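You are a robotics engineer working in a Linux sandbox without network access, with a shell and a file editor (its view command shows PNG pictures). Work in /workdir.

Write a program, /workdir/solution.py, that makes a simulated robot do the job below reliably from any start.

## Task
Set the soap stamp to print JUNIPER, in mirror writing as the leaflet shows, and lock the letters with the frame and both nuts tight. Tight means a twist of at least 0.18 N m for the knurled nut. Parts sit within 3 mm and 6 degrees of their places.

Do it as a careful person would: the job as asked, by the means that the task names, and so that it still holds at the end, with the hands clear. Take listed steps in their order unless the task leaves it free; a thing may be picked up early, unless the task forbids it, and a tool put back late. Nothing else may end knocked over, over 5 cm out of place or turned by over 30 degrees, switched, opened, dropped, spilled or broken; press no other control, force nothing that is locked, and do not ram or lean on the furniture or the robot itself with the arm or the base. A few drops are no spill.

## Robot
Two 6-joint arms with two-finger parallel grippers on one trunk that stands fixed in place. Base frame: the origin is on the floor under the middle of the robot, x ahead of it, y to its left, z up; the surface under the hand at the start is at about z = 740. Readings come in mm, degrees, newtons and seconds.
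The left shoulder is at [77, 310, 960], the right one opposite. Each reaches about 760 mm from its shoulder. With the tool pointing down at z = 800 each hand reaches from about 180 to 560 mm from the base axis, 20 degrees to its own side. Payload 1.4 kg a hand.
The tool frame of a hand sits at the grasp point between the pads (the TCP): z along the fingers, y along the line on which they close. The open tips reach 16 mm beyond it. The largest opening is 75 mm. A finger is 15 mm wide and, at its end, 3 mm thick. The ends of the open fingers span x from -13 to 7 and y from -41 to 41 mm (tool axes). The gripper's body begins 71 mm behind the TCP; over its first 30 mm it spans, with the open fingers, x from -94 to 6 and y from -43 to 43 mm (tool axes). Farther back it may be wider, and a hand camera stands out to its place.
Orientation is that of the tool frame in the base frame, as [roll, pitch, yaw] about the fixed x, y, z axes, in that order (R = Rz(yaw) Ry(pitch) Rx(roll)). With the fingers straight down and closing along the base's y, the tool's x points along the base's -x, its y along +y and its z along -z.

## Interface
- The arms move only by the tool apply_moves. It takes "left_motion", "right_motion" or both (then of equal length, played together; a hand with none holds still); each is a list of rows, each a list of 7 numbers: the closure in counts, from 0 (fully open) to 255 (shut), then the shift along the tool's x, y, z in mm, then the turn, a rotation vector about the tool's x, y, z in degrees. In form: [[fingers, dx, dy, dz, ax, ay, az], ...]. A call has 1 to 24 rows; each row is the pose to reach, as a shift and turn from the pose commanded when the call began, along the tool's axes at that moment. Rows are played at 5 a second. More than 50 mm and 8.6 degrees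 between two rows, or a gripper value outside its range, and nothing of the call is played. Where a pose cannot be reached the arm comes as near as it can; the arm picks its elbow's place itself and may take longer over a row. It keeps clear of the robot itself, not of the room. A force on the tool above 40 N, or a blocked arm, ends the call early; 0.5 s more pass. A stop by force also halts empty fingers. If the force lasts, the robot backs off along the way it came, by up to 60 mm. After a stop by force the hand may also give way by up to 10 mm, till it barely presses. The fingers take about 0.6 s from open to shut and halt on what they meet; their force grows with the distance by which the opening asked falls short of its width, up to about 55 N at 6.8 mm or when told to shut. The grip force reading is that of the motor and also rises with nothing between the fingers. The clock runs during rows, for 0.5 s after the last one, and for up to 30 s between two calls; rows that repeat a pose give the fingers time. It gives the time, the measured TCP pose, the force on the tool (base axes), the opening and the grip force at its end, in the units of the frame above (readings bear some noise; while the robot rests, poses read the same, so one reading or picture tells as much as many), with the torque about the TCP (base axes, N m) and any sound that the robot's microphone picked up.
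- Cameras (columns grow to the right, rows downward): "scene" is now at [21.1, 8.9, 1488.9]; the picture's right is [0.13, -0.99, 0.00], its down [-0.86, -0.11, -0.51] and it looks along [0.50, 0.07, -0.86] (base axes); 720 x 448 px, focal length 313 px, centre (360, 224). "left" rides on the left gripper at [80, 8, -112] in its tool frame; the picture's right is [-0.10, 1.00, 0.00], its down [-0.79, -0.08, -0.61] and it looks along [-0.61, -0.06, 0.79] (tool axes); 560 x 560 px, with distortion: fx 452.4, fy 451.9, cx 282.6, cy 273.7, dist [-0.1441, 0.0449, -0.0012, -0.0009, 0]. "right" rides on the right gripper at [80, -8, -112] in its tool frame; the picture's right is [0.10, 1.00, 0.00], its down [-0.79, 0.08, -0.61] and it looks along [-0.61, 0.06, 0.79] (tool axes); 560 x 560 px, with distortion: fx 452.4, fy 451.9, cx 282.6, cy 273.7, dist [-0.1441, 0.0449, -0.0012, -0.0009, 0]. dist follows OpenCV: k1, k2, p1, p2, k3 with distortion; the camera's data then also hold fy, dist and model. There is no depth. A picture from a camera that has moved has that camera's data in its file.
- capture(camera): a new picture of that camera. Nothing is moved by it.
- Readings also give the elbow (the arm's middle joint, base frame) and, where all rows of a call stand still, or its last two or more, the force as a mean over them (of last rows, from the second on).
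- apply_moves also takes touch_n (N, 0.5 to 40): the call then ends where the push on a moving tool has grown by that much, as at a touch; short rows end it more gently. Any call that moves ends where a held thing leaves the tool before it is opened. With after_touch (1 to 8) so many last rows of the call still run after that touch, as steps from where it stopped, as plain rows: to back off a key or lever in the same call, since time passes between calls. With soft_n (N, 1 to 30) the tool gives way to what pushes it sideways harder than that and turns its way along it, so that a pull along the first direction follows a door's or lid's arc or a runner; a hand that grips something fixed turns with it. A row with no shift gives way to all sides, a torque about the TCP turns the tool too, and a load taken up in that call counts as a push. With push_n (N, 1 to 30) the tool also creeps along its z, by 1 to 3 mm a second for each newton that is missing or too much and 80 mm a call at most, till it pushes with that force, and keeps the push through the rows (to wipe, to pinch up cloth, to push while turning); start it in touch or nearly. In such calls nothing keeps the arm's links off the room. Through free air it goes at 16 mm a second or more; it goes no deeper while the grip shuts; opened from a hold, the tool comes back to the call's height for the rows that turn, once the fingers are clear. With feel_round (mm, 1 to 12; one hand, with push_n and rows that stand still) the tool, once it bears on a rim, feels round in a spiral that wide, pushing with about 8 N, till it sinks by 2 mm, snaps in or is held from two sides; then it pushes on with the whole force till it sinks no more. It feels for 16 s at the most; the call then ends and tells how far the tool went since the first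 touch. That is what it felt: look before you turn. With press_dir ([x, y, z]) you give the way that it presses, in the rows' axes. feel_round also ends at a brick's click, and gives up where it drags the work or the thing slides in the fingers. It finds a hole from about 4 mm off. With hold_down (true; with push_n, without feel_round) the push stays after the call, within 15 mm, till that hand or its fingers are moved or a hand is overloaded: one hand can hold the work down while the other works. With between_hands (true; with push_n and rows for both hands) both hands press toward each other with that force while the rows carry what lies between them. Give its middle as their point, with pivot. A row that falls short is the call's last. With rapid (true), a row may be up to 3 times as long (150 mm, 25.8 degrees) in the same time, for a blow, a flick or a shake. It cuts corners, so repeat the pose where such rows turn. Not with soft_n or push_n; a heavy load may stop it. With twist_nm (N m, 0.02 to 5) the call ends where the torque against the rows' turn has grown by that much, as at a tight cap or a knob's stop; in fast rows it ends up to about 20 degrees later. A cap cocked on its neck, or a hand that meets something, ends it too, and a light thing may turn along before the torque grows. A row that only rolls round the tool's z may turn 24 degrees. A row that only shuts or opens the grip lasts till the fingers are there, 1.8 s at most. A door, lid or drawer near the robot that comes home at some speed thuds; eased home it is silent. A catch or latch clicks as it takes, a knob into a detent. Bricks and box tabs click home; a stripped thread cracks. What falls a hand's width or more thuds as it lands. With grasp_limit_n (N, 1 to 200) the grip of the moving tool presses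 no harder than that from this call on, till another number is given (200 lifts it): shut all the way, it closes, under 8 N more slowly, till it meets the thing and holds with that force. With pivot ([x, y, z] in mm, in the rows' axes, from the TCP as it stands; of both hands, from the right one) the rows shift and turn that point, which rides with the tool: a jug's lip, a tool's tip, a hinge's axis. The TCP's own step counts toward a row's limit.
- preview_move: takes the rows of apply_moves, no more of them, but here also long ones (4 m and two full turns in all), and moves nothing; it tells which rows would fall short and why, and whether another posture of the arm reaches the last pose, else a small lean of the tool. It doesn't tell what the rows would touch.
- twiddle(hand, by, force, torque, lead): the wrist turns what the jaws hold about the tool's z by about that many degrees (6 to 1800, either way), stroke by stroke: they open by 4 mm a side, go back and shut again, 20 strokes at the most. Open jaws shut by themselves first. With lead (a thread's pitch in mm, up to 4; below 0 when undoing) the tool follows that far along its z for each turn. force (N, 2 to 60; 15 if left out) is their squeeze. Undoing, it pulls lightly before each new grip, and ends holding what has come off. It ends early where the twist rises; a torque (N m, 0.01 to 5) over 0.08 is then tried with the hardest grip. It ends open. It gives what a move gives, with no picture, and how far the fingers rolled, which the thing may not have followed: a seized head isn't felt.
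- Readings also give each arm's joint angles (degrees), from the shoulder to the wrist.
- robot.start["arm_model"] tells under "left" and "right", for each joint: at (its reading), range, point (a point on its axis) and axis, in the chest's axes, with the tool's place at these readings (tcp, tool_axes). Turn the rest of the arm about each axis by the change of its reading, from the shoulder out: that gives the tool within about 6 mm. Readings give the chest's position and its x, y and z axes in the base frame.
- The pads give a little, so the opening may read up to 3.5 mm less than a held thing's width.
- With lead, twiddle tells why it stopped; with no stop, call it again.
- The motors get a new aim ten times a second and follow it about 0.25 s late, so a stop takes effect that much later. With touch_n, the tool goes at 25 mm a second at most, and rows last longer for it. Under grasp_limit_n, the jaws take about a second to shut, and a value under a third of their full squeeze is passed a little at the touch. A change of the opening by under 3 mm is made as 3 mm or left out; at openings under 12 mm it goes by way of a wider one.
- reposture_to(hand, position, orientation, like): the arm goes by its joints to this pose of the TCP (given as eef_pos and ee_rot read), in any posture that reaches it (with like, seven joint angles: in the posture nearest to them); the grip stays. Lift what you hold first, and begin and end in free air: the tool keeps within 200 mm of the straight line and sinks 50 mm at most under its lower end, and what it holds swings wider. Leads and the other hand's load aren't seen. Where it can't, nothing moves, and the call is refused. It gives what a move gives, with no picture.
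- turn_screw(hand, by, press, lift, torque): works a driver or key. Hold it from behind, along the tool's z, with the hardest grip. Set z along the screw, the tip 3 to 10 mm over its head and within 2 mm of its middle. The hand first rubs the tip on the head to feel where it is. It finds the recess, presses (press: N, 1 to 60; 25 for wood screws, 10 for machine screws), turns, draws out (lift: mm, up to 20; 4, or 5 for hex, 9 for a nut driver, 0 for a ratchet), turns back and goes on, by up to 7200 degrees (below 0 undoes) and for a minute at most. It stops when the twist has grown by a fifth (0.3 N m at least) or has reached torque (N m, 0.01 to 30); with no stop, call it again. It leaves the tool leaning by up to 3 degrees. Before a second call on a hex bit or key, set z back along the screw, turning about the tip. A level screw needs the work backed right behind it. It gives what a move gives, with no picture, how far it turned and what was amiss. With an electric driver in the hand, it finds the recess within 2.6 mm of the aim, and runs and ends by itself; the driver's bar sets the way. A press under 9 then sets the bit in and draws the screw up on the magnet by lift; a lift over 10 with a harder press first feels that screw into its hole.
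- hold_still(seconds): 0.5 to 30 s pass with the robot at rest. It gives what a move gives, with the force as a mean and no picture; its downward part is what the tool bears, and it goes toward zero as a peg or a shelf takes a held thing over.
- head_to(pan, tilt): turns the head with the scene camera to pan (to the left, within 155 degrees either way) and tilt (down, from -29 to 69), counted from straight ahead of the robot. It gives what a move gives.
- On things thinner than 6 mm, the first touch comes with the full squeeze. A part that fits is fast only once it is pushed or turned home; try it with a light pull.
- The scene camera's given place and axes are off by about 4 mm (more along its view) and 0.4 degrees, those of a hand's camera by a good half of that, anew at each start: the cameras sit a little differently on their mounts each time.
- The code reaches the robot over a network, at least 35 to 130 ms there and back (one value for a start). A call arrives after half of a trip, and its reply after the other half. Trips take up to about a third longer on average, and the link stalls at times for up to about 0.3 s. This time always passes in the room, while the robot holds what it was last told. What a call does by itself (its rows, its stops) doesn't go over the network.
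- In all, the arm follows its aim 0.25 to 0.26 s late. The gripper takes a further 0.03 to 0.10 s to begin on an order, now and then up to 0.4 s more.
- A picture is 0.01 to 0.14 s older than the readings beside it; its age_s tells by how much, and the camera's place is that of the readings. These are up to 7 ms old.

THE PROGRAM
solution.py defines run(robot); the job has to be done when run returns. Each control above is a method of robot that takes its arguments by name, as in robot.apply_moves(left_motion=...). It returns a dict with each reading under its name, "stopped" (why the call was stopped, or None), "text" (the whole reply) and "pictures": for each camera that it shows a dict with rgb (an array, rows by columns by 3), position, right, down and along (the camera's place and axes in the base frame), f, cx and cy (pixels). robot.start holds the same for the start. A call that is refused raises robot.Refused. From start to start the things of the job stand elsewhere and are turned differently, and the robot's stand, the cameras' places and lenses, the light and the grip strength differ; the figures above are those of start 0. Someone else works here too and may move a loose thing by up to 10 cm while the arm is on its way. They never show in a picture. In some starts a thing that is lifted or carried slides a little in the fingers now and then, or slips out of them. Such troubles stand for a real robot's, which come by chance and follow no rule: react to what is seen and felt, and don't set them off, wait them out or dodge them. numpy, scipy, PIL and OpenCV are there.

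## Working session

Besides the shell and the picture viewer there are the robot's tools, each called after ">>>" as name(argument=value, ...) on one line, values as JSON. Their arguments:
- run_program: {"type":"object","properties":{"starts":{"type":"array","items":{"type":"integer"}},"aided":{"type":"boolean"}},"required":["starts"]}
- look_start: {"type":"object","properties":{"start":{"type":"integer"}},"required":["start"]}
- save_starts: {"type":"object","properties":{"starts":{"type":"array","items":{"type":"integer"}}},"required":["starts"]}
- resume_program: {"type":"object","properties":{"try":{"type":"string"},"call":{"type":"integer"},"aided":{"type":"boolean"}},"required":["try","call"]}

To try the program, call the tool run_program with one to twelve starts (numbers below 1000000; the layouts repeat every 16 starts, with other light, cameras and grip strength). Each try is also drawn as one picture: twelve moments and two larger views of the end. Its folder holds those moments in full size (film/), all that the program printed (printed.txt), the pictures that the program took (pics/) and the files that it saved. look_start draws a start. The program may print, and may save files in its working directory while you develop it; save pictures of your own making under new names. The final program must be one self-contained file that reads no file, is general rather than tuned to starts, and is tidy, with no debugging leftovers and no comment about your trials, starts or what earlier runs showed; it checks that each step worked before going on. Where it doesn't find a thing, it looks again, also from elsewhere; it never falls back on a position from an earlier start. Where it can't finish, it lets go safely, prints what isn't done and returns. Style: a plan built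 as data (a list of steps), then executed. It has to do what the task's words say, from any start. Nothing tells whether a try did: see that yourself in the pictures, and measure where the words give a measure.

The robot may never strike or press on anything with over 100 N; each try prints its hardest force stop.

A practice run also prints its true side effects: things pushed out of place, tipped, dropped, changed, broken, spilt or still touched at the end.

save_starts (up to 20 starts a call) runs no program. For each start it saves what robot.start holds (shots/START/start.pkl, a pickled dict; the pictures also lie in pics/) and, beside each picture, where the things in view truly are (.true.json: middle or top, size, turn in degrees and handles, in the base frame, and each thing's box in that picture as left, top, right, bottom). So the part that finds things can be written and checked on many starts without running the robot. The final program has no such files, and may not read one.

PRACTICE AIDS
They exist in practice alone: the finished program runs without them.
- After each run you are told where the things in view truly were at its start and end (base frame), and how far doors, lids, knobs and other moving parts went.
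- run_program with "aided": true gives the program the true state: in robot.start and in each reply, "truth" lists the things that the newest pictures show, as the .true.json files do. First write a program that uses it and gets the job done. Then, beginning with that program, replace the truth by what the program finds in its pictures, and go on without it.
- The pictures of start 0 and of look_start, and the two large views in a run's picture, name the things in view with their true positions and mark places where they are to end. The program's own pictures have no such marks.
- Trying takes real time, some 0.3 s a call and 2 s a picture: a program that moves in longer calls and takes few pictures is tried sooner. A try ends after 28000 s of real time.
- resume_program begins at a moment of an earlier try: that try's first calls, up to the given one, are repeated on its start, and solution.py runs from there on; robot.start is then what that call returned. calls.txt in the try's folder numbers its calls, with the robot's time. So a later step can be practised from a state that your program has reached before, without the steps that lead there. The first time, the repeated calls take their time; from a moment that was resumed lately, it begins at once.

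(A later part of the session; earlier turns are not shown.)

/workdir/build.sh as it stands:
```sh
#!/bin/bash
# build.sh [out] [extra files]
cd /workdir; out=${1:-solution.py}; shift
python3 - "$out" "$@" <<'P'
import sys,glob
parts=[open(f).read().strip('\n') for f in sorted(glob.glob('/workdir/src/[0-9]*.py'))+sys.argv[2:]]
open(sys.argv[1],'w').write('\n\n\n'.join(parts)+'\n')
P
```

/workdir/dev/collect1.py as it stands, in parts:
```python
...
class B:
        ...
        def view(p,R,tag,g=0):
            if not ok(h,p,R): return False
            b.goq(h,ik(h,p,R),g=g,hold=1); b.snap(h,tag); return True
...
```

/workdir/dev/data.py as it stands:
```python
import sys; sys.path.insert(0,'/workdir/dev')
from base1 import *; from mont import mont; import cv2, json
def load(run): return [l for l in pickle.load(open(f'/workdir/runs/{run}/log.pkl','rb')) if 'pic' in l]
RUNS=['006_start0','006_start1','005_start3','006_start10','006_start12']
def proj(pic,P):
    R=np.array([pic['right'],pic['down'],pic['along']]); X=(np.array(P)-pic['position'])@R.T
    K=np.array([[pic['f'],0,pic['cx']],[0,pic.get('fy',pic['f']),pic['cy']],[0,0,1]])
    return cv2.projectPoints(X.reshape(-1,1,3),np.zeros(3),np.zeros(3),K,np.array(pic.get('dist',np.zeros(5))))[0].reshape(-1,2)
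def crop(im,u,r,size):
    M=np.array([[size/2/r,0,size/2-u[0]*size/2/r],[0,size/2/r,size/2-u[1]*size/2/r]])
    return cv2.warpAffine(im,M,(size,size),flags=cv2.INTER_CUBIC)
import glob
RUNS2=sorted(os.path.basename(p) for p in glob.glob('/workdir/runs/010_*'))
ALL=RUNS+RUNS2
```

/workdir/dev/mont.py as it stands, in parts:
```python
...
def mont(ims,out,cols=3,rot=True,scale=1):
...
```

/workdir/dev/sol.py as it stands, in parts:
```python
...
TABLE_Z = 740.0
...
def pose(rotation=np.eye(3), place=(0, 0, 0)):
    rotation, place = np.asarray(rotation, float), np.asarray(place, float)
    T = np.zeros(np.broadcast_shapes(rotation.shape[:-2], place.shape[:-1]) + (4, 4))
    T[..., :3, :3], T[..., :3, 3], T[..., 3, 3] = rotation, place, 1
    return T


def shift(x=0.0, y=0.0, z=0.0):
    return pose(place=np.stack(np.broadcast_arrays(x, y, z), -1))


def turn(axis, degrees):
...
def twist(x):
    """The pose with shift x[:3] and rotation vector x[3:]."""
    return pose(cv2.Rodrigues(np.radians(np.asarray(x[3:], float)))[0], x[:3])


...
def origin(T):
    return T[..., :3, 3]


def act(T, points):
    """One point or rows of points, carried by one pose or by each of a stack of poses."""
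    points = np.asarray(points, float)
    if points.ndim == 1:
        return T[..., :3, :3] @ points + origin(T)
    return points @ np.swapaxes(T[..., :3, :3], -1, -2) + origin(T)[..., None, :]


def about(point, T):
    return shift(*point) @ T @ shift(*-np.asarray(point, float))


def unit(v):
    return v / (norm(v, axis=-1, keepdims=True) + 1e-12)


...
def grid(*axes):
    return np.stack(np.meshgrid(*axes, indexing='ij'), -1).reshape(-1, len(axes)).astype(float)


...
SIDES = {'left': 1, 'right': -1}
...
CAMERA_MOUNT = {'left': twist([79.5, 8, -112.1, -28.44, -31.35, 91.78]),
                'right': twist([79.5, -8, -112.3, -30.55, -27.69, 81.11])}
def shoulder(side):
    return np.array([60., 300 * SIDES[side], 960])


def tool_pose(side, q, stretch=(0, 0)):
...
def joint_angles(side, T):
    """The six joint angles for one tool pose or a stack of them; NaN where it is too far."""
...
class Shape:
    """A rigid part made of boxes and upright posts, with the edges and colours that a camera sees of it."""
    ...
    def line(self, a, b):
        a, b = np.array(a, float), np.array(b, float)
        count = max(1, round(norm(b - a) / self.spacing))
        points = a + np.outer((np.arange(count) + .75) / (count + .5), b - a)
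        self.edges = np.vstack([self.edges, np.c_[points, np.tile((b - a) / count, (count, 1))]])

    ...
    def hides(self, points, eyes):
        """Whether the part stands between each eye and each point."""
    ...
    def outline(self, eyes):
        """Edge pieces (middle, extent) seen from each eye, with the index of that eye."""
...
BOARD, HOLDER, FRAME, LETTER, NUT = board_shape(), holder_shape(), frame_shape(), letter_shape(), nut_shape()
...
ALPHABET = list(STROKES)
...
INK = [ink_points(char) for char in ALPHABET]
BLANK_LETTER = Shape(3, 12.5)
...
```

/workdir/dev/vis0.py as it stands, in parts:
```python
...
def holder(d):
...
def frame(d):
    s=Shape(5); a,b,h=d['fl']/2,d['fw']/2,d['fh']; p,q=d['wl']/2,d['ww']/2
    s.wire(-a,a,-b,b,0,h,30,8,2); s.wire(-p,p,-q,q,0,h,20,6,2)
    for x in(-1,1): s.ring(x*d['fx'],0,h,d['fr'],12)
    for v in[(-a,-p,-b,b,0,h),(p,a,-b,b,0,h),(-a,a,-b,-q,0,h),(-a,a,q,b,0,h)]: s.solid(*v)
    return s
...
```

View /workdir/tmp/m.png

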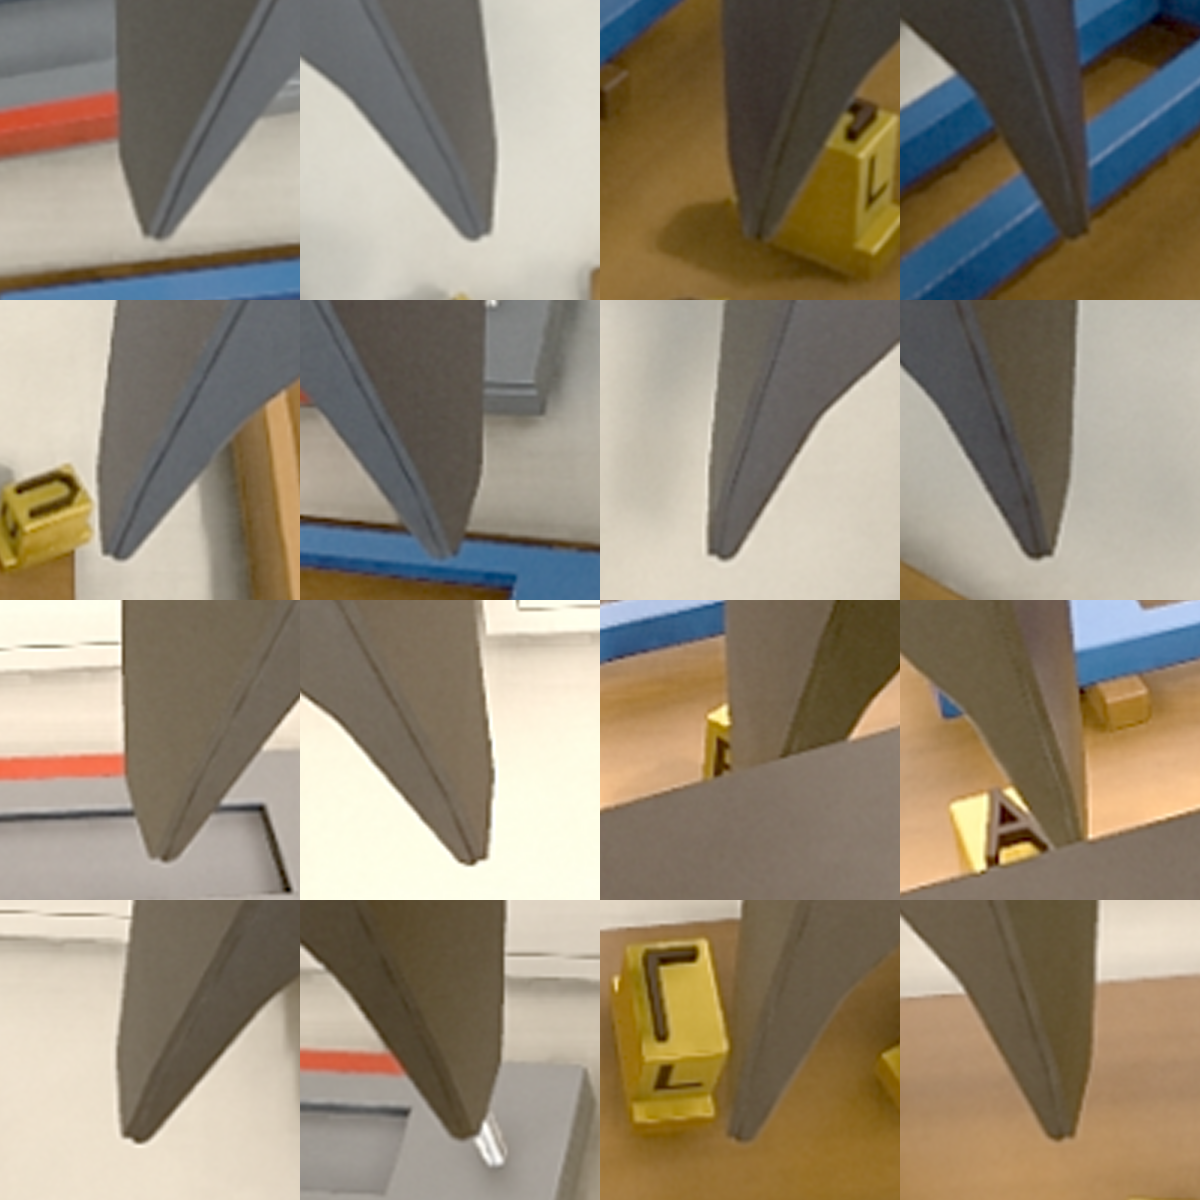

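```bash
cd /workdir/dev; python3 -c "
from vis0 import *
L=load('010_start5'); l=[l for l in L if 'letter' in l['tag'] and l['cam']=='left'][1]
print(l['pic']['position'],l['rep']['left_eef_pos'],l['rep']['left_joint angles'])
mont([l['pic']['rgb'][::-1,::-1,::-1],L[0]['pic']['rgb'][...,::-1]],'../tmp/m.png',2,False)
# colour statistics
for r in ALL:
    L=load(r); o=''
    for h in ['scene','left','right']:
        S=[]
        for l in L:
            if l['cam']!=h or l['tag'] in('park','shut'): continue
            im=cv2.GaussianBlur(l['pic']['rgb'][:448 if h=='scene' else 400].astype(np.float32),(0,0),1)[::3,::3].reshape(-1,3)
            mx,mn=im.max(1),im.min(1); g=im[(mn>.6*mx)&(mx<250)]; w=np.median(g[g[:,1]>np.median(g[:,1])],0); w/=w[1]
            R,G,Bl=(im/w).T; hue=(G-Bl)/(R-Bl+1e-3); m=(R-Bl>.4*R+8)&(hue>.3)&(hue<.9)
            S.append([w[0],w[2],np.median(hue[m]),np.percentile(hue[m],25)])
        S=np.array(S); o+=f' | {S.min(0)} {S.max(0)}' if h!='scene' else f'{S[0]}'
    print(r[9:],o)
"
```

```text
[135.2 150.5 889.8] [233.3, 104.9, 806.0] [49.0, 6.9, 0.0, 140.0, 18.0, 98.0, 27.8]
0 [1.06 0.89 0.55 0.52] | [1.06 0.84 0.54 0.51] [1.12 0.9  0.67 0.58] | [1.14 0.81 0.56 0.52] [1.16 0.83 0.6  0.58]
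1 [1.03 0.87 0.58 0.57] | [1.04 0.85 0.53 0.5 ] [1.07 0.91 0.61 0.57] | [1.03 0.86 0.51 0.5 ] [1.05 0.87 0.57 0.54]
3 [1.12 0.83 0.59 0.55] | [1.07 0.8  0.54 0.52] [1.09 0.84 0.61 0.57] | [1.12 0.8  0.55 0.53] [1.12 0.82 0.6  0.57]
10 [1.02 0.95 0.55 0.54] | [1.06 0.86 0.53 0.52] [1.1  0.93 0.6  0.57] | [1.06 0.83 0.53 0.51] [1.1  0.87 0.57 0.56]
12 [1.06 0.92 0.49 0.47] | [1.01 0.87 0.48 0.47] [1.06 0.96 0.59 0.53] | [1.04 0.87 0.5  0.47] [1.07 0.92 0.57 0.53]
11 [1.03 0.91 0.52 0.46] | [1.12 0.84 0.49 0.47] [1.17 0.91 0.64 0.58] | [1.11 0.9  0.56 0.52] [1.11 0.9  0.56 0.52]
13 [1.08 0.89 0.59 0.5 ] | [1.07 0.87 0.51 0.49] [1.1  0.94 0.63 0.6 ] | [1.07 0.83 0.51 0.48] [1.1  0.86 0.61 0.55]
14 [1.14 0.85 0.61 0.58] | [1.1  0.81 0.54 0.52] [1.14 0.86 0.62 0.56] | [1.09 0.83 0.54 0.51] [1.13 0.88 0.6  0.58]
15 [1.12 0.84 0.6  0.59] | [1.06 0.83 0.54 0.52] [1.08 0.86 0.64 0.6 ] | [1.06 0.84 0.58 0.55] [1.07 0.85 0.59 0.58]
2 [0.96 0.94 0.56 0.54] | [1.02 0.88 0.52 0.5 ] [1.05 0.92 0.59 0.56] | [1.05 0.86 0.54 0.52] [1.08 0.88 0.58 0.55]
25 [1.1  0.86 0.6  0.54] | [1.13 0.81 0.52 0.5 ] [1.14 0.84 0.63 0.61] | [1.13 0.84 0.55 0.51] [1.16 0.85 0.62 0.58]
28 [1.04 0.92 0.57 0.56] | [1.05 0.85 0.53 0.51] [1.11 0.91 0.6  0.56] | [1.05 0.86 0.52 0.51] [1.06 0.88 0.56 0.53]
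4 [1.1  0.92 0.56 0.55] | [1.05 0.88 0.51 0.49] [1.07 0.9  0.57 0.55] | [1.05 0.89 0.53 0.5 ] [1.06 0.9  0.56 0.55]
5 [1.09 0.85 0.56 0.54] | [0.95 0.81 0.45 0.41] [1.19 0.92 0.63 0.6 ] | [1.09 0.84 0.53 0.5 ] [1.11 0.87 0.6  0.57]
6 [1.09 0.84 0.55 0.52] | [1.07 0.86 0.54 0.51] [1.09 0.93 0.58 0.55] | [1.15 0.82 0.53 0.51] [1.16 0.83 0.56 0.53]
7 [1.03 0.95 0.53 0.51] | [0.98 0.94 0.52 0.5 ] [1.   0.96 0.56 0.54] | [1.05 0.91 0.51 0.48] [1.09 0.98 0.54 0.52]
8 [1.05 0.88 0.56 0.54] | [1.06 0.85 0.55 0.52] [1.08 0.87 0.61 0.57] | [1.09 0.84 0.55 0.52] [1.1  0.85 0.58 0.56]
```

View /workdir/tmp/m.png

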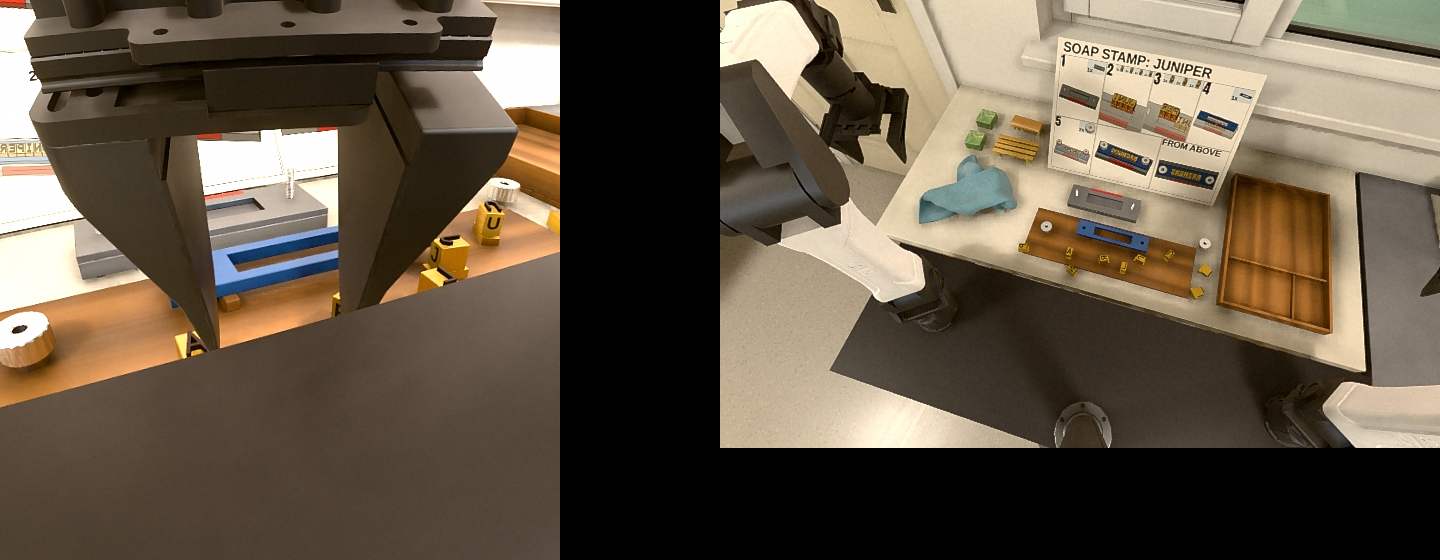

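```bash
cd /workdir/dev; python3 -c "
from vis0 import *
L=load('010_start5'); l=[l for l in L if 'letter' in l['tag'] and l['cam']=='left'][1]
def ray(pic,u):
    K=np.array([[pic['f'],0,pic['cx']],[0,pic.get('fy',pic['f']),pic['cy']],[0,0,1]])
    x=cv2.undistortPoints(np.array([[u]],float),K,np.array(pic.get('dist',np.zeros(5))))[0,0]
    return np.array([pic['right'],pic['down'],pic['along']]).T@[*x,1]
p0=pickle.load(open('../shots/0/start.pkl','rb'))['pictures']['scene']
for pic,us in[(l['pic'],[(559,559-405),(0,559-257)]),(L[0]['pic'],[(175,248),(625,372)]),(p0,[(220,323),(520,362)])]:
    for u in us:
        d=ray(pic,u); print([(pic['position']+d*(z-pic['position'][2])/d[2]).round() for z in(860,870,880,890)])
"
```

```text
[array([168., 163., 860.]), array([157., 159., 870.]), array([146., 155., 880.]), array([135., 150., 890.])]
[array([162.,  98., 860.]), array([153., 116., 870.]), array([144., 133., 880.]), array([135., 151., 890.])]
[array([149., 431., 860.]), array([147., 424., 870.]), array([144., 417., 880.]), array([142., 411., 890.])]
[array([ 166., -394.,  860.]), array([ 163., -387.,  870.]), array([ 161., -381.,  880.]), array([ 158., -374.,  890.])]
[array([126., 301., 860.]), array([125., 296., 870.]), array([123., 291., 880.]), array([121., 287., 890.])]
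[array([ 131., -275.,  860.]), array([ 130., -271.,  870.]), array([ 128., -266.,  880.]), array([ 126., -262.,  890.])]
```

```bash
cd /workdir/src
cat > 30_vision.py <<'E'
# ------------------------------------------------------------------------------------------------------ vision

def ramp(x, low, high):
    return np.clip((x - low) / (high - low), 0, 1)


def blur(image, sigma):
    return cv2.GaussianBlur(image, (0, 0), sigma)


def sample(image, pixels):
    flat = pixels.reshape(-1, pixels.shape[-2] if pixels.ndim > 2 else 1, 2).astype(np.float32)
    values = cv2.remap(image, flat, None, cv2.INTER_LINEAR) if flat.size else np.zeros(0)
    return values.reshape(pixels.shape[:-1] + image.shape[2:])


class View:
    """An undistorted picture with its edge and colour maps. `free` is zero where the robot or the border is."""

    def __init__(self, picture):
        height, width = picture['rgb'].shape[:2]
        pad = 20
        self.focal, self.centre = picture['f'], np.array([picture['cx'], picture['cy']]) + pad
        lens = np.array([[self.focal, 0, picture['cx']], [0, picture.get('fy', self.focal), picture['cy']], [0, 0, 1]])
        ideal = np.array([[self.focal, 0, self.centre[0]], [0, self.focal, self.centre[1]], [0, 0, 1]])
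        u, v = cv2.initUndistortRectifyMap(lens, np.array(picture.get('dist', np.zeros(5))), None, ideal,
                                           (width + 2 * pad, height + 2 * pad), cv2.CV_32FC1)
        self.rgb = cv2.remap(picture['rgb'], u, v, cv2.INTER_CUBIC, borderMode=cv2.BORDER_REPLICATE)
        self.free = ((u > 2) & (u < width - 3) & (v > 2) & (v < height - 3)).astype(np.uint8)
        axes = Rotation.from_matrix(np.transpose([picture['right'], picture['down'], picture['along']]))
        self.pose = pose(axes.as_matrix(), picture['position'])

        rgb = blur(self.rgb.astype(np.float32), .7)
        some = rgb[:440:3, ::3].reshape(-1, 3)
        pale = np.vstack([some[(some.min(1) > .6 * some.max(1)) & (some.max(1) < 250)], (128, 128, 128)])
        white = np.median(pale[pale[:, 1] >= np.median(pale[:, 1])], 0)
        r, g, b = cv2.split(rgb * (white[1] / white).astype(np.float32))
        warm = ramp((r - b) / (r + 20), .2, .35)
        hue = ((g - b) / np.maximum(r - b, 1))[warm == 1]
        wood_hue = min(.58, np.percentile(np.r_[hue[hue > .35], .53], 30) + .02)
        yellow = g - wood_hue * r - (1 - wood_hue) * b
        brass, red = ramp(yellow / (r + 20), .025, .07), ramp(-yellow / (r + 20), .1, .2)
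        around = cv2.morphologyEx(r, cv2.MORPH_CLOSE, np.ones((15, 15), np.uint8))
        self.colours = {'brass': warm * brass, 'red': warm * red, 'wood': warm * (1 - red),
                        'blue': ramp((b - g) / (b + 20), .15, .28),
                        'grey': 1 - ramp(abs(r - b) / (np.maximum(r, b) + 20), .15, .3),
                        'ink': ramp((around - r) / (around + 10), .15, .5)}
        light = (r + 2 * g + b) / 4
        channels, level = cv2.merge([light, 2.2 * yellow, .4 * (r - b)]), blur(light, 5)[..., None] + 40
        self.gx = cv2.Sobel(channels, -1, 1, 0, scale=1 / 8) / level
        self.gy = cv2.Sobel(channels, -1, 0, 1, scale=1 / 8) / level
        xx, yy, xy = (np.einsum('ijk,ijk->ij', p, q) for p, q in [(self.gx,) * 2, (self.gy,) * 2, (self.gx, self.gy)])
        self.grain = [(xx - yy) / (xx + yy + .04 ** 2), 2 * xy / (xx + yy + .04 ** 2)]

    def pixels(self, points):
        """Pixels of points given in the camera's frame."""
        return points[..., :2] / np.maximum(points[..., 2:], 20) * self.focal + self.centre

    def project(self, points):
        return self.pixels(act(inv(self.pose), points))

    def on_level(self, pixel, z):
        ray = self.pose[:3, :3] @ np.r_[(pixel - self.centre) / self.focal, 1]
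        return origin(self.pose) + ray * (z - self.pose[2, 3]) / min(ray[2], -1e-3)

    def shows(self, points):
        return sample(self.free, self.project(points)) > 0

    def covered(self, free, points, grow=2):
        """The mask `free` without the hull of the points."""
        hull = cv2.convexHull(self.project(points).clip(-2000, 3000).round().astype(np.int32))
        free = cv2.fillConvexPoly(free.copy(), hull, 0)
        return cv2.polylines(free, [hull], True, 0, 2 * grow)

    def pieces(self, points, extents):
        """Pixel, unit normal and apparent length in mm of edge pieces given in the camera's frame."""
        pixels = self.pixels(points)
        along = (self.pixels(points + .01 * extents) - pixels) * 100
        return pixels, unit(along)[:, ::-1] * (-1, 1), norm(along, axis=1) * points[:, 2] / self.focal

    def edge_offsets(self, free, pixels, normals, width):
        """For each model point: how far along its normal the picture's edge lies, and how sure that is."""
        steps = np.arange(-round(max(3, 2.5 * width)), round(max(3, 2.5 * width)) + 1.)
        lines = pixels[:, None] + steps[:, None] * normals[:, None]
        slope = 0
        for aside in (-2, 0, 2):
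            at = lines + aside * normals[:, None, ::-1] * (1, -1)
            slope = slope + sample(self.gx, at) * normals[:, None, :1] + sample(self.gy, at) * normals[:, None, 1:]
        strength = norm(slope, axis=2) / 3 * sample(free, lines)
        a, b, c = strength[:, :-2], strength[:, 1:-1], strength[:, 2:]
        peak = (b > a) & (b >= c) & (a > 0) & (c > 0)
        offsets = steps[1:-1] + .5 * (a - c) / np.minimum(a - 2 * b + c, -1e-9) * peak
        weights = peak * b * b / (b * b + .025 ** 2) * np.exp(-offsets ** 2 / 2 / width ** 2)
        if width < 2:
            weights = weights * (weights == weights.max(1, keepdims=True))
        total = weights.sum(1)
        return (weights * offsets).sum(1) / (total + 1e-9), np.minimum(total, 1)


def paint_spots(shape, seen):
    """Per colour: pose index, camera-frame place and weight of the spots that face the camera."""
    eyes = origin(inv(seen))
    for colour, spots in shape.paints.items():
        facing = unit(eyes - shape.middle) @ spots[:, 3:].T / 4
        which, index = np.nonzero(facing > .05)
        yield colour, which, act(seen, spots[:, :3])[which, index], facing[which, index]


def colour_vote(colour, values):
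    return values - (.3 if colour == 'ink' else .7 if colour == 'grey' else .5)


def search(view, free, shape, seen, reach, keep=1):
    """Slides each camera-frame pose of a stack across the picture by up to `reach` mm; gives the best few."""
    middle = act(seen[0], shape.middle)
    scale = view.focal / max(middle[2], 100)
    cell = max(1, round(scale * .7))
    steps = math.ceil(reach * scale / cell)
    pieces, which = shape.outline(origin(inv(seen)))
    turned = np.einsum('nij,nkj->kni', seen[which, :3, :3], pieces.reshape(-1, 2, 3))
    pixels, normals, lengths = view.pieces(turned[0] + origin(seen)[which], turned[1])
    layers = [(view.grain[0], which, pixels, lengths * (normals[:, 0] ** 2 - normals[:, 1] ** 2)),
              (view.grain[1], which, pixels, lengths * 2 * normals[:, 0] * normals[:, 1]),
              (np.full_like(view.grain[0], -.2), which, pixels, lengths)]
    layers += [(colour_vote(colour, view.colours[colour]), rows, view.pixels(points), weights)
               for colour, rows, points, weights in paint_spots(shape, seen)]
    size = np.array(free.shape[::-1])
    low = np.clip(pixels.min(0) - (steps + 8) * cell, 0, size - cell).astype(int)
    count = np.maximum(1, (np.minimum(pixels.max(0) + (steps + 8) * cell, size).astype(int) - low) // cell)
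    part = np.s_[low[1]:low[1] + count[1] * cell, low[0]:low[0] + count[0] * cell]
    span = 2 * steps + 1
    scores = np.zeros((len(seen), span * span), np.float32)
    for image, rows, pixels, weights in layers:
        small = cv2.resize(image[part] * free[part], tuple(count), interpolation=cv2.INTER_AREA)
        windows = sliding_window_view(np.pad(blur(small, .7), 2 * steps), (span, span))
        cells = np.floor((pixels + .5 - low) / cell).astype(int) + steps
        inside = ((cells >= 0) & (cells < count + 2 * steps)).all(1)
        used, columns = np.unique(cells[inside] @ (1, windows.shape[1]), return_inverse=True)
        votes = sparse.coo_matrix((weights[inside], (rows[inside], columns)), (len(seen), len(used)), np.float32)
        scores += votes @ windows[np.divmod(used, windows.shape[1])].reshape(len(used), span * span)
    moves = grid(range(-steps, steps + 1), range(-steps, steps + 1))[:, ::-1] * cell
    scores -= (norm(moves, axis=1) / (steps * cell)) ** 2
    best = []
    for index in np.argsort(-scores.max(1))[:keep]:
        at = view.pixels(middle).clip(0, size) - view.centre
        rays = [unit(np.r_[at + move, view.focal]) for move in (0, moves[scores[index].argmax()])]
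        best.append(shift(*(rays[1] / rays[1][2] - rays[0] / rays[0][2]) * view.focal / scale) @ seen[index])
    return best


def fit(view, free, shape, place, mean, spread, widths, hint=None):
    """Refines the numbers x, known as mean and covariance, so that the shape at place(x) lies on the picture's edges.

    place(x) is a camera-frame pose; `hint` is such a pose to start from.
    """
    x = mean.copy()
    first = place(x)
    back = inv(first)
    chain = np.zeros((6, len(x)))
    for k, step in enumerate(np.eye(len(x)) * 1e-3):
        change = (back @ place(x + step) - np.eye(4)) * 1e3
        chain[:, k] = np.r_[origin(change), np.degrees([change[2, 1], change[0, 2], change[1, 0]])]
    gain = spread
    for turn_number, width in enumerate(([0, 0] if hint is not None else []) + list(widths)):
        seen = place(x)
        if turn_number % 3 == 0:
            pieces = shape.outline(origin(inv(seen))[None])[0]
        points = act(seen, pieces[:, :3])
        pixels, normals, lengths = view.pieces(points, pieces[:, 3:] @ seen[:3, :3].T)
        if width:
            offsets, weights = view.edge_offsets(free, pixels, normals, width)
        else:
            wanted = view.pixels(act(hint, pieces[:, :3]))
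            offsets, weights = ((wanted - pixels) * normals).sum(1), sample(free, wanted) * .1
        weights = weights * (points[:, 2] > 40) * np.minimum(1, lengths / 2) / max(1, width) ** 2 * .5
        depth = np.maximum(points[:, 2:], 40)
        slope = np.c_[normals, -(normals * points[:, :2] / depth).sum(1)] * view.focal / depth @ seen[:3, :3]
        J = np.c_[slope, np.radians(np.cross(pieces[:, :3], slope))] @ chain
        information = J.T @ (J * weights[:, None])
        gain = np.linalg.solve(np.eye(len(x)) + spread @ information, spread)
        x = mean + gain @ (J.T @ (weights * offsets) + information @ (x - mean))
    return x, (gain + gain.T) / 2


@dataclass
class Match:
    """How well a shape at a pose agrees with a picture."""
    pose: np.ndarray
    score: float
    edges: float
    shown: float
    colours: dict


def judge(view, free, shape, T):
    seen = inv(view.pose) @ T
    pieces = shape.outline(origin(inv(seen))[None])[0]
    pixels, normals, lengths = view.pieces(act(seen, pieces[:, :3]), pieces[:, 3:] @ seen[:3, :3].T)
    shown = sample(free, pixels) * np.maximum(lengths, 0)
    cosine, sine = (sample(image, pixels) for image in view.grain)
    aligned = (cosine * (normals[:, 0] ** 2 - normals[:, 1] ** 2) + sine * 2 * normals[:, 0] * normals[:, 1])
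    support = view.edge_offsets(free, pixels, normals, 1.2)[1] * ramp(aligned / (np.hypot(cosine, sine) + 1e-6), 0, .8)
    score, colours = shown @ (support - .25), {}
    for colour, _, points, weights in paint_spots(shape, seen[None]):
        at = view.pixels(points)
        weights, values = weights * sample(free, at), sample(view.colours[colour], at)
        score += weights @ colour_vote(colour, values)
        colours[colour] = weights @ values / (weights.sum() + 1e-6)
    return Match(T, score, shown @ support / (shown.sum() + 1e-6), shown.sum() / (abs(lengths).sum() + 1e-6), colours)


def refine(view, free, shape, T, spreads, axes=np.eye(4)):
    """Fits one part near T; `spreads` tell how far it may shift along and turn about the given axes."""
    pivot = pose(axes[:3, :3], act(T, shape.middle))
    to_camera, rest = inv(view.pose) @ pivot, inv(pivot) @ T
    x, _ = fit(view, free, shape, lambda x: to_camera @ twist(x) @ rest, np.zeros(6), np.diag(np.square(spreads)),
               [2.5, 2, 1.8, 1.5, 1.2, 1, 1])
    return judge(view, free, shape, pivot @ twist(x) @ rest)


def read_letter(view, free, T):
    """Evidence for each letter of the alphabet: for the block as posed (column 0) and turned round (column 1)."""
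    seen = inv(view.pose) @ T
    corners = view.pixels(act(seen, grid([-5, 5], [-9, 9], [8, 25])))
    low, high = np.floor(corners.min(0)).astype(int) - 4, np.ceil(corners.max(0)).astype(int) + 5
    evidence = np.zeros((len(ALPHABET), 2))
    if (low < 0).any() or (high >= free.shape[::-1]).any():
        return evidence
    part, size = np.s_[low[1]:high[1], low[0]:high[0]], (high - low)[::-1]
    hull = cv2.convexHull((corners - low).round().astype(np.int32))
    region = cv2.fillConvexPoly(np.zeros(size, np.uint8), hull, 1) * free[part] > 0
    if region.sum() < 100:
        return evidence
    at = np.argwhere(region)[:, ::-1] + low + grid(*[np.linspace(-1.5, 1.5, 5)] * 2)[:, None]
    found = sample(view.colours['ink'], at)
    found -= found.mean(1, keepdims=True)
    scale = view.focal / seen[2, 3]
    for column, facing in enumerate([seen, seen @ turn('z', 180)]):
        eye = origin(inv(facing))[None]
        for row, points in enumerate(INK):
            dots = (view.pixels(act(facing, points[~BLANK_LETTER.hides(points[None], eye)[0]])) - low + .5) * 2
            drawn = np.zeros(size * 2, np.float32)
            drawn[tuple(dots.astype(int).T[::-1])] = 1
            drawn = cv2.morphologyEx(drawn, cv2.MORPH_CLOSE, np.ones((3, 3), np.uint8))
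            drawn = blur(cv2.resize(drawn, None, fx=.5, fy=.5, interpolation=cv2.INTER_AREA), .8)[region]
            agreement = found @ unit(drawn - drawn.mean()) / np.sqrt((found ** 2).sum(1) + 3 * scale ** 2)
            evidence[row, column] = -np.log(1 - max(0, agreement.max()) ** 2)
    return (evidence - evidence.max()) * min(1, (found[12] ** 2).sum() / 60)
E
cat > 40_world.py <<'E'
# ------------------------------------------------------------------------------------------------- calibration

def fingertips(width):
    """The outline of both fingers as the hand camera sees it, in the tool's frame."""
    shape = Shape(1.5, 10)
    for s in (-1, 1):
        for a, b in itertools.pairwise(FINGER_OUTLINE):
            shape.line(*[(x, s * (width / 2 + y), z) for x, y, z in (a, b)])
    return shape


FINGER_OUTLINE = [(-22, 0, -5), (-5, 0, 16), (7, 0, 16), (7, 2.5, 16), (7, 7.5, -5), (7, 14, -19)]


class Calibration:
    """A Kalman filter over the errors of both arms and all cameras, and the places of the board and the holder."""

    JOINTS, BASE, LEAN, SAG, STRETCH, MOUNT, PLAY = (slice(*ends) for ends in
                                                     itertools.pairwise([0, 6, 9, 11, 12, 14, 20, 26]))
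    ARM_SPREAD = np.array([1.4, 1.4, 1.4, 1.7, 1.4, 2.2, 5, 5, 4, .4, .4, .1, 1, 1,
                           2.6, 2.6, 2.6, .2, .2, .2, .14, .06, .24, .06, .07, .05])
    PARTS = {'left': np.arange(26), 'right': np.arange(26, 52), 'scene': np.arange(52, 58),
             BOARD: np.arange(58, 61), HOLDER: np.arange(61, 64)}

    def __init__(self):
        self.mean = np.zeros(64)
        self.spread = np.diag(np.square(np.r_[self.ARM_SPREAD, self.ARM_SPREAD, 3, 3, 6, .3, .3, .3, np.ones(6)]))
        for side in SIDES:
            self.mean[self.PARTS[side][self.LEAN][1]] = -.7

    def arm_pose(self, side, q, errors=None):
        """Where the tool truly is at these joint readings."""
        e = self.mean[self.PARTS[side]] if errors is None else errors
        q = q + e[self.JOINTS] + e[self.PLAY]
        q[3] += (.9 + e[self.SAG][0]) * math.sin(math.radians(q[1] + q[2] + q[3]))
        base = about(shoulder(side), twist(np.r_[e[self.BASE], e[self.LEAN], 0]))
        return base @ tool_pose(side, q, e[self.STRETCH])

    def rough_angles(self, side, T):
        e = self.mean[self.PARTS[side]]
        base = about(shoulder(side), twist(np.r_[e[self.BASE], e[self.LEAN], 0]))
        return joint_angles(side, inv(base) @ T) - e[self.JOINTS]

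    def angles(self, side, T):
        """The joint readings at which the tool truly is at T."""
        q = self.rough_angles(side, T)
        for _ in range(3):
            q = q + joint_angles(side, T) - joint_angles(side, self.arm_pose(side, q))
        return q

    def mount(self, side, errors):
        return CAMERA_MOUNT[side] @ twist(errors[self.MOUNT])

    def camera_pose(self, camera, stated, errors=None):
        e = self.mean[self.PARTS[camera]] if errors is None else errors
        if camera == 'scene':
            return stated @ twist(e)
        return self.arm_pose(camera, stated, e) @ self.mount(camera, e)

    def landmark(self, shape, values=None):
        x, y, yaw = self.mean[self.PARTS[shape]] if values is None else values
        return shift(x, y, TABLE_Z) @ turn('z', yaw)

    def set_landmark(self, shape, T):
        self.mean[self.PARTS[shape]] = T[0, 3], T[1, 3], math.degrees(math.atan2(T[1, 0], T[0, 0]))
        self.loosen(shape, 10, 5)

    def loosen(self, shape, mm, degrees):
        index = self.PARTS[shape]
        self.spread[index, index] += np.square([mm, mm, degrees])

    def travelled(self, side, angles):
        """The play in a joint is known only near the angle at which it was last seen."""
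        index, kept = self.PARTS[side][self.PLAY], np.ones(len(self.mean))
        kept[index] = np.exp(-abs(angles) / 15 - .1)
        self.mean *= kept
        self.spread *= np.outer(kept, kept)
        self.spread[index, index] += (1 - kept[index] ** 2) * self.ARM_SPREAD[self.PLAY] ** 2

    def accept(self, index, mean, spread):
        before = self.spread[np.ix_(index, index)]
        gain = self.spread[:, index] @ inv(before)
        self.mean = self.mean + gain @ (mean - self.mean[index])
        self.spread = self.spread - gain @ (before - spread) @ gain.T

    def see_fingers(self, view, side, width):
        index, shape = self.PARTS[side], fingertips(width)

        def place(x):
            return inv(self.mount(side, x))

        seen = place(self.mean[index])
        depths = np.outer(np.arange(-8, 9, 1), unit(act(seen, shape.middle)))
        hint = search(view, view.free, shape, pose(place=depths) @ seen, 8)[0]
        x, spread = fit(view, view.free, shape, place, self.mean[index], self.spread[np.ix_(index, index)],
                        [2, 1.5, 1, 1], hint)
        match = judge(view, view.free, shape, view.pose @ place(x))
        if match.edges > .55:
            self.accept(index, x, spread)
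        return match

    def see_landmark(self, view, free, camera, stated, shape):
        """Corrects the estimate by the board's or the holder's edges, if they are where they can be."""
        index = np.r_[self.PARTS[camera], self.PARTS[shape]]
        mean, spread = self.mean[index], self.spread[np.ix_(index, index)]

        def place(x):
            return inv(self.camera_pose(camera, stated, x[:-3])) @ self.landmark(shape, x[-3:])

        seen = place(mean)
        match = judge(view, free, shape, view.pose @ seen)
        if match.shown < .1:
            return match
        draws = np.random.default_rng(0).multivariate_normal(mean, spread, 40, check_valid='ignore')
        guesses = np.array([seen] + [place(x) for x in draws])
        strays = origin(guesses) - origin(seen)
        strays -= np.outer(strays @ unit(origin(seen)), unit(origin(seen)))
        hint = search(view, free, shape, pose(place=-strays) @ guesses, min(45, 2 + 1.3 * norm(strays, axis=1).max()))[0]
        x, spread = fit(view, free, shape, place, mean, spread, [5, 4, 3, 2.5, 2, 1.5, 1.2, 1, 1], hint)
        match = judge(view, free, shape, view.pose @ place(x))
        if match.edges > .45 and match.score > 30:
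            self.accept(index, x, spread)
            view.pose = self.camera_pose(camera, stated)
        return match
E
cd ..; ./build.sh dev/sol.py; cat > dev/t_fing.py <<'E'
from data import load,ALL,mont,crop,E
import sol; from sol import *
import pickle,time
np.set_printoptions(suppress=True,precision=2,linewidth=170)
V=[]
for r in ALL:
    L=load(r)
    for h in SIDES:
        c=Calibration(); Ls=[l for l in L if l['cam']==h and l['rep'][h+'_width']>30]
        Ls=[l for l in Ls if l['rep'][h+'_width']>70][:4]+[l for l in Ls if l['rep'][h+'_width']<70][:2]
        es=[];vs=[]
        for l in Ls:
            v=View(l['pic']); w=75 if l['rep'][h+'_width']>70 else 75*(1-120/255); m=c.see_fingers(v,h,w); es.append(m.edges)
            if m.edges>.55:
                sh=fingertips(w); seen=inv(v.pose)@m.pose; px,n,_=v.pieces(act(seen,sh.edges[:,:3]),sh.edges[:,3:]@seen[:3,:3].T)
                v.gx=v.gx[:330].astype(np.float16);v.gy=v.gy[:330].astype(np.float16); del v.rgb,v.colours,v.grain; v.w=w; vs.append(v)
        V.append((r,h,c.mean[c.PARTS[h]][c.MOUNT].copy(),vs))
        print(r,h,np.array(es),c.mean[c.PARTS[h]][c.MOUNT],[l['rep'][h+'_width'] for l in Ls][3:])
O=np.array(sol.FINGER_OUTLINE,float); O0=O.copy(); cnt=[14,8,2,14,10]
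def pts(O,w):
    P=[];D=[]
    for s in(-1,1):
        for a,b,n in zip(O,O[1:],cnt):
            a=(a+[0,w/2,0])*[1,s,1]; b=(b+[0,w/2,0])*[1,s,1]; P+=[a+(b-a)*(k+.75)/(n+.5) for k in range(n)]; D+=[(b-a)/n]*n
    return np.array(P),np.array(D)
B=[]
def b(*ij):
    M=np.zeros((6,3))
    for i,j in ij: M[i,j]=1
    B.append(M)
b((0,0));b((1,0));b((2,0),(3,0),(4,0),(5,0));b((0,1),(1,1),(2,1));b((3,1));b((4,1));b((4,2));b((5,1));b((1,2),(2,2),(3,2));b((0,1))
nb=len(B);th=np.zeros(nb)
for width in[3,3,2,2,1.5,1.5,1,1,1]:
    N=6*len(V)+nb;H=np.zeros((N,N));g=np.zeros(N);e=[]
    for a,(r,h,x,vs) in enumerate(V):
        f=lambda x,O,w: v.pixels(act(inv(CAMERA_MOUNT[h]@twist(x)),pts(O,w)[0]))
        idx=np.r_[6*a+np.arange(6),N-nb+np.arange(nb)]
        for v in vs:
            P,D=pts(O,v.w); seen=inv(CAMERA_MOUNT[h]@twist(x)); px,n,_=v.pieces(act(seen,P),D@seen[:3,:3].T)
            gx,gy=v.gx,v.gy; v.gx=gx.astype(np.float32);v.gy=gy.astype(np.float32); o,w=v.edge_offsets(v.free,px,n,width); v.gx,v.gy=gx,gy
            J=np.array([((f(x+d*.01,O,v.w)-px)*n).sum(1)*100 for d in np.eye(6)]+[((f(x,O+d*.01,v.w)-px)*n).sum(1)*100 for d in B]).T
            e.append([w@o**2,w.sum(),len(w)]); w=w*.05
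            H[np.ix_(idx,idx)]+=J.T@(J*w[:,None]); g[idx]+=J.T@(w*o)
        s=1/np.array([2.4]*3+[.2]*3)**2; H[idx[:6],idx[:6]]+=s; g[idx[:6]]-=s*x
    i=N-nb+np.arange(nb); H[i,i]+=1/9; g[i]-=th/9
    d=np.linalg.solve(H,g); th+=d[-nb:]; O=O0+np.tensordot(th,B,1)
    for a,t in enumerate(V): t[2][:]+=d[6*a:6*a+6]
    e=np.sum(e,0); print(np.sqrt(e[0]/e[1]),e[1]/e[2])
print(O,np.sqrt(np.diag(np.linalg.inv(H)))[-nb:]); X=np.array([t[2] for t in V]); print(X[::2].mean(0),X[1::2].mean(0),X.std(0),X.min(0),X.max(0))
E
cd dev; time python3 t_fing.py | tail -32
```

```text
010_start2 left [0.68 0.69 0.6  0.7  0.62 0.69] [ 1.15 -3.18  2.77 -0.07  0.02 -0.11] [75.0, 39.6, 39.6]
010_start2 right [0.59 0.59 0.59 0.61 0.58 0.57] [-0.65 -2.34  1.74 -0.08 -0.23 -0.22] [75.0, 39.9, 39.9]
010_start25 left [0.65 0.67 0.7  0.72 0.65 0.63] [ 0.74 -1.2  -1.03 -0.1   0.02 -0.03] [75.0, 40.0, 40.0]
010_start25 right [0.62 0.67 0.75 0.66 0.66 0.59] [-0.15 -3.5  -0.24 -0.04 -0.05  0.07] [75.0, 40.0, 40.0]
010_start28 left [0.65 0.64 0.5  0.64 0.61 0.6 ] [ 0.27 -0.35  1.9  -0.04  0.04  0.  ] [74.9, 40.1, 40.1]
010_start28 right [0.67 0.68 0.66 0.66 0.61 0.64] [ 1.94 -1.21 -0.39 -0.14 -0.   -0.07] [74.9, 40.1, 40.1]
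010_start4 left [0.67 0.68 0.63 0.71 0.71 0.64] [-0.47 -6.32 -0.74 -0.04  0.04 -0.02] [74.9, 39.5, 39.5]
010_start4 right [0.58 0.61 0.61 0.6  0.57 0.59] [ 1.33 -4.35 -5.54 -0.13  0.01  0.06] [74.9, 39.9, 39.9]
010_start5 left [0.68 0.64 0.68 0.68 0.39 0.64] [ 1.18 -1.02  4.82 -0.09  0.05  0.  ] [75.0, 40.0, 40.0]
010_start5 right [0.62 0.6  0.62 0.6  0.53 0.58] [ 0.89 -4.84  1.55 -0.08  0.04  0.06] [75.0, 40.0, 40.0]
010_start6 left [0.61 0.62 0.61 0.62 0.59 0.61] [ 0.66 -2.27  0.43 -0.13  0.06  0.19] [75.0, 39.4, 39.4]
010_start6 right [0.53 0.69 0.64 0.62] [-0.57 -1.93  0.35 -0.04 -0.02  0.  ] [40.0]
010_start7 left [0.63 0.64 0.63 0.7  0.61 0.61] [-1.29 -1.29 -1.55 -0.16 -0.02 -0.  ] [75.0, 40.0, 40.0]
010_start7 right [0.6  0.59 0.66 0.68 0.62 0.64] [ 0.75 -0.62 -0.81 -0.05  0.03 -0.04] [75.0, 39.8, 39.8]
010_start8 left [0.64 0.67 0.65 0.7  0.69 0.69] [-3.18 -4.21 -0.35 -0.03 -0.02  0.01] [75.0, 39.6, 39.6]
010_start8 right [0.57 0.55 0.58 0.6  0.54 0.55] [ 0.75 -5.15  5.48 -0.01 -0.06 -0.18] [75.0, 40.0, 40.0]
1.119347775030236 0.8093939366972359
1.0068128893752213 0.880266782050388
0.6251440296272847 0.877845424615633
0.3678148709160502 0.9106603348710683
0.3296128476949841 0.8920251237341293
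0.31899742868855135 0.893291096710663
0.28482057043999465 0.8711975462845011
0.2855161009259625 0.870892876718882
0.28544250116054587 0.8708308765993917
[[-24.21   0.47  -5.  ]
 [ -5.51   0.21  15.35]
 [  5.83   0.21  15.35]
 [  5.83   2.97  15.35]
 [  5.83   7.73 -11.32]
 [  5.83  10.83 -19.  ]] [1.07 0.53 0.43 0.07 0.09 0.12 0.56 0.22 0.47 0.17]
[ 0.16  0.15  0.33 -0.   -0.01 -0.03] [-0.45 -0.46 -0.27  0.01  0.    0.04] [1.48 1.5  2.81 0.03 0.03 0.08] [-4.12 -4.28 -6.79 -0.06 -0.08 -0.13] [2.79 2.92 6.32 0.07 0.05 0.16]
real	0m31.582s
user	0m31.235s
sys	0m1.547s
```

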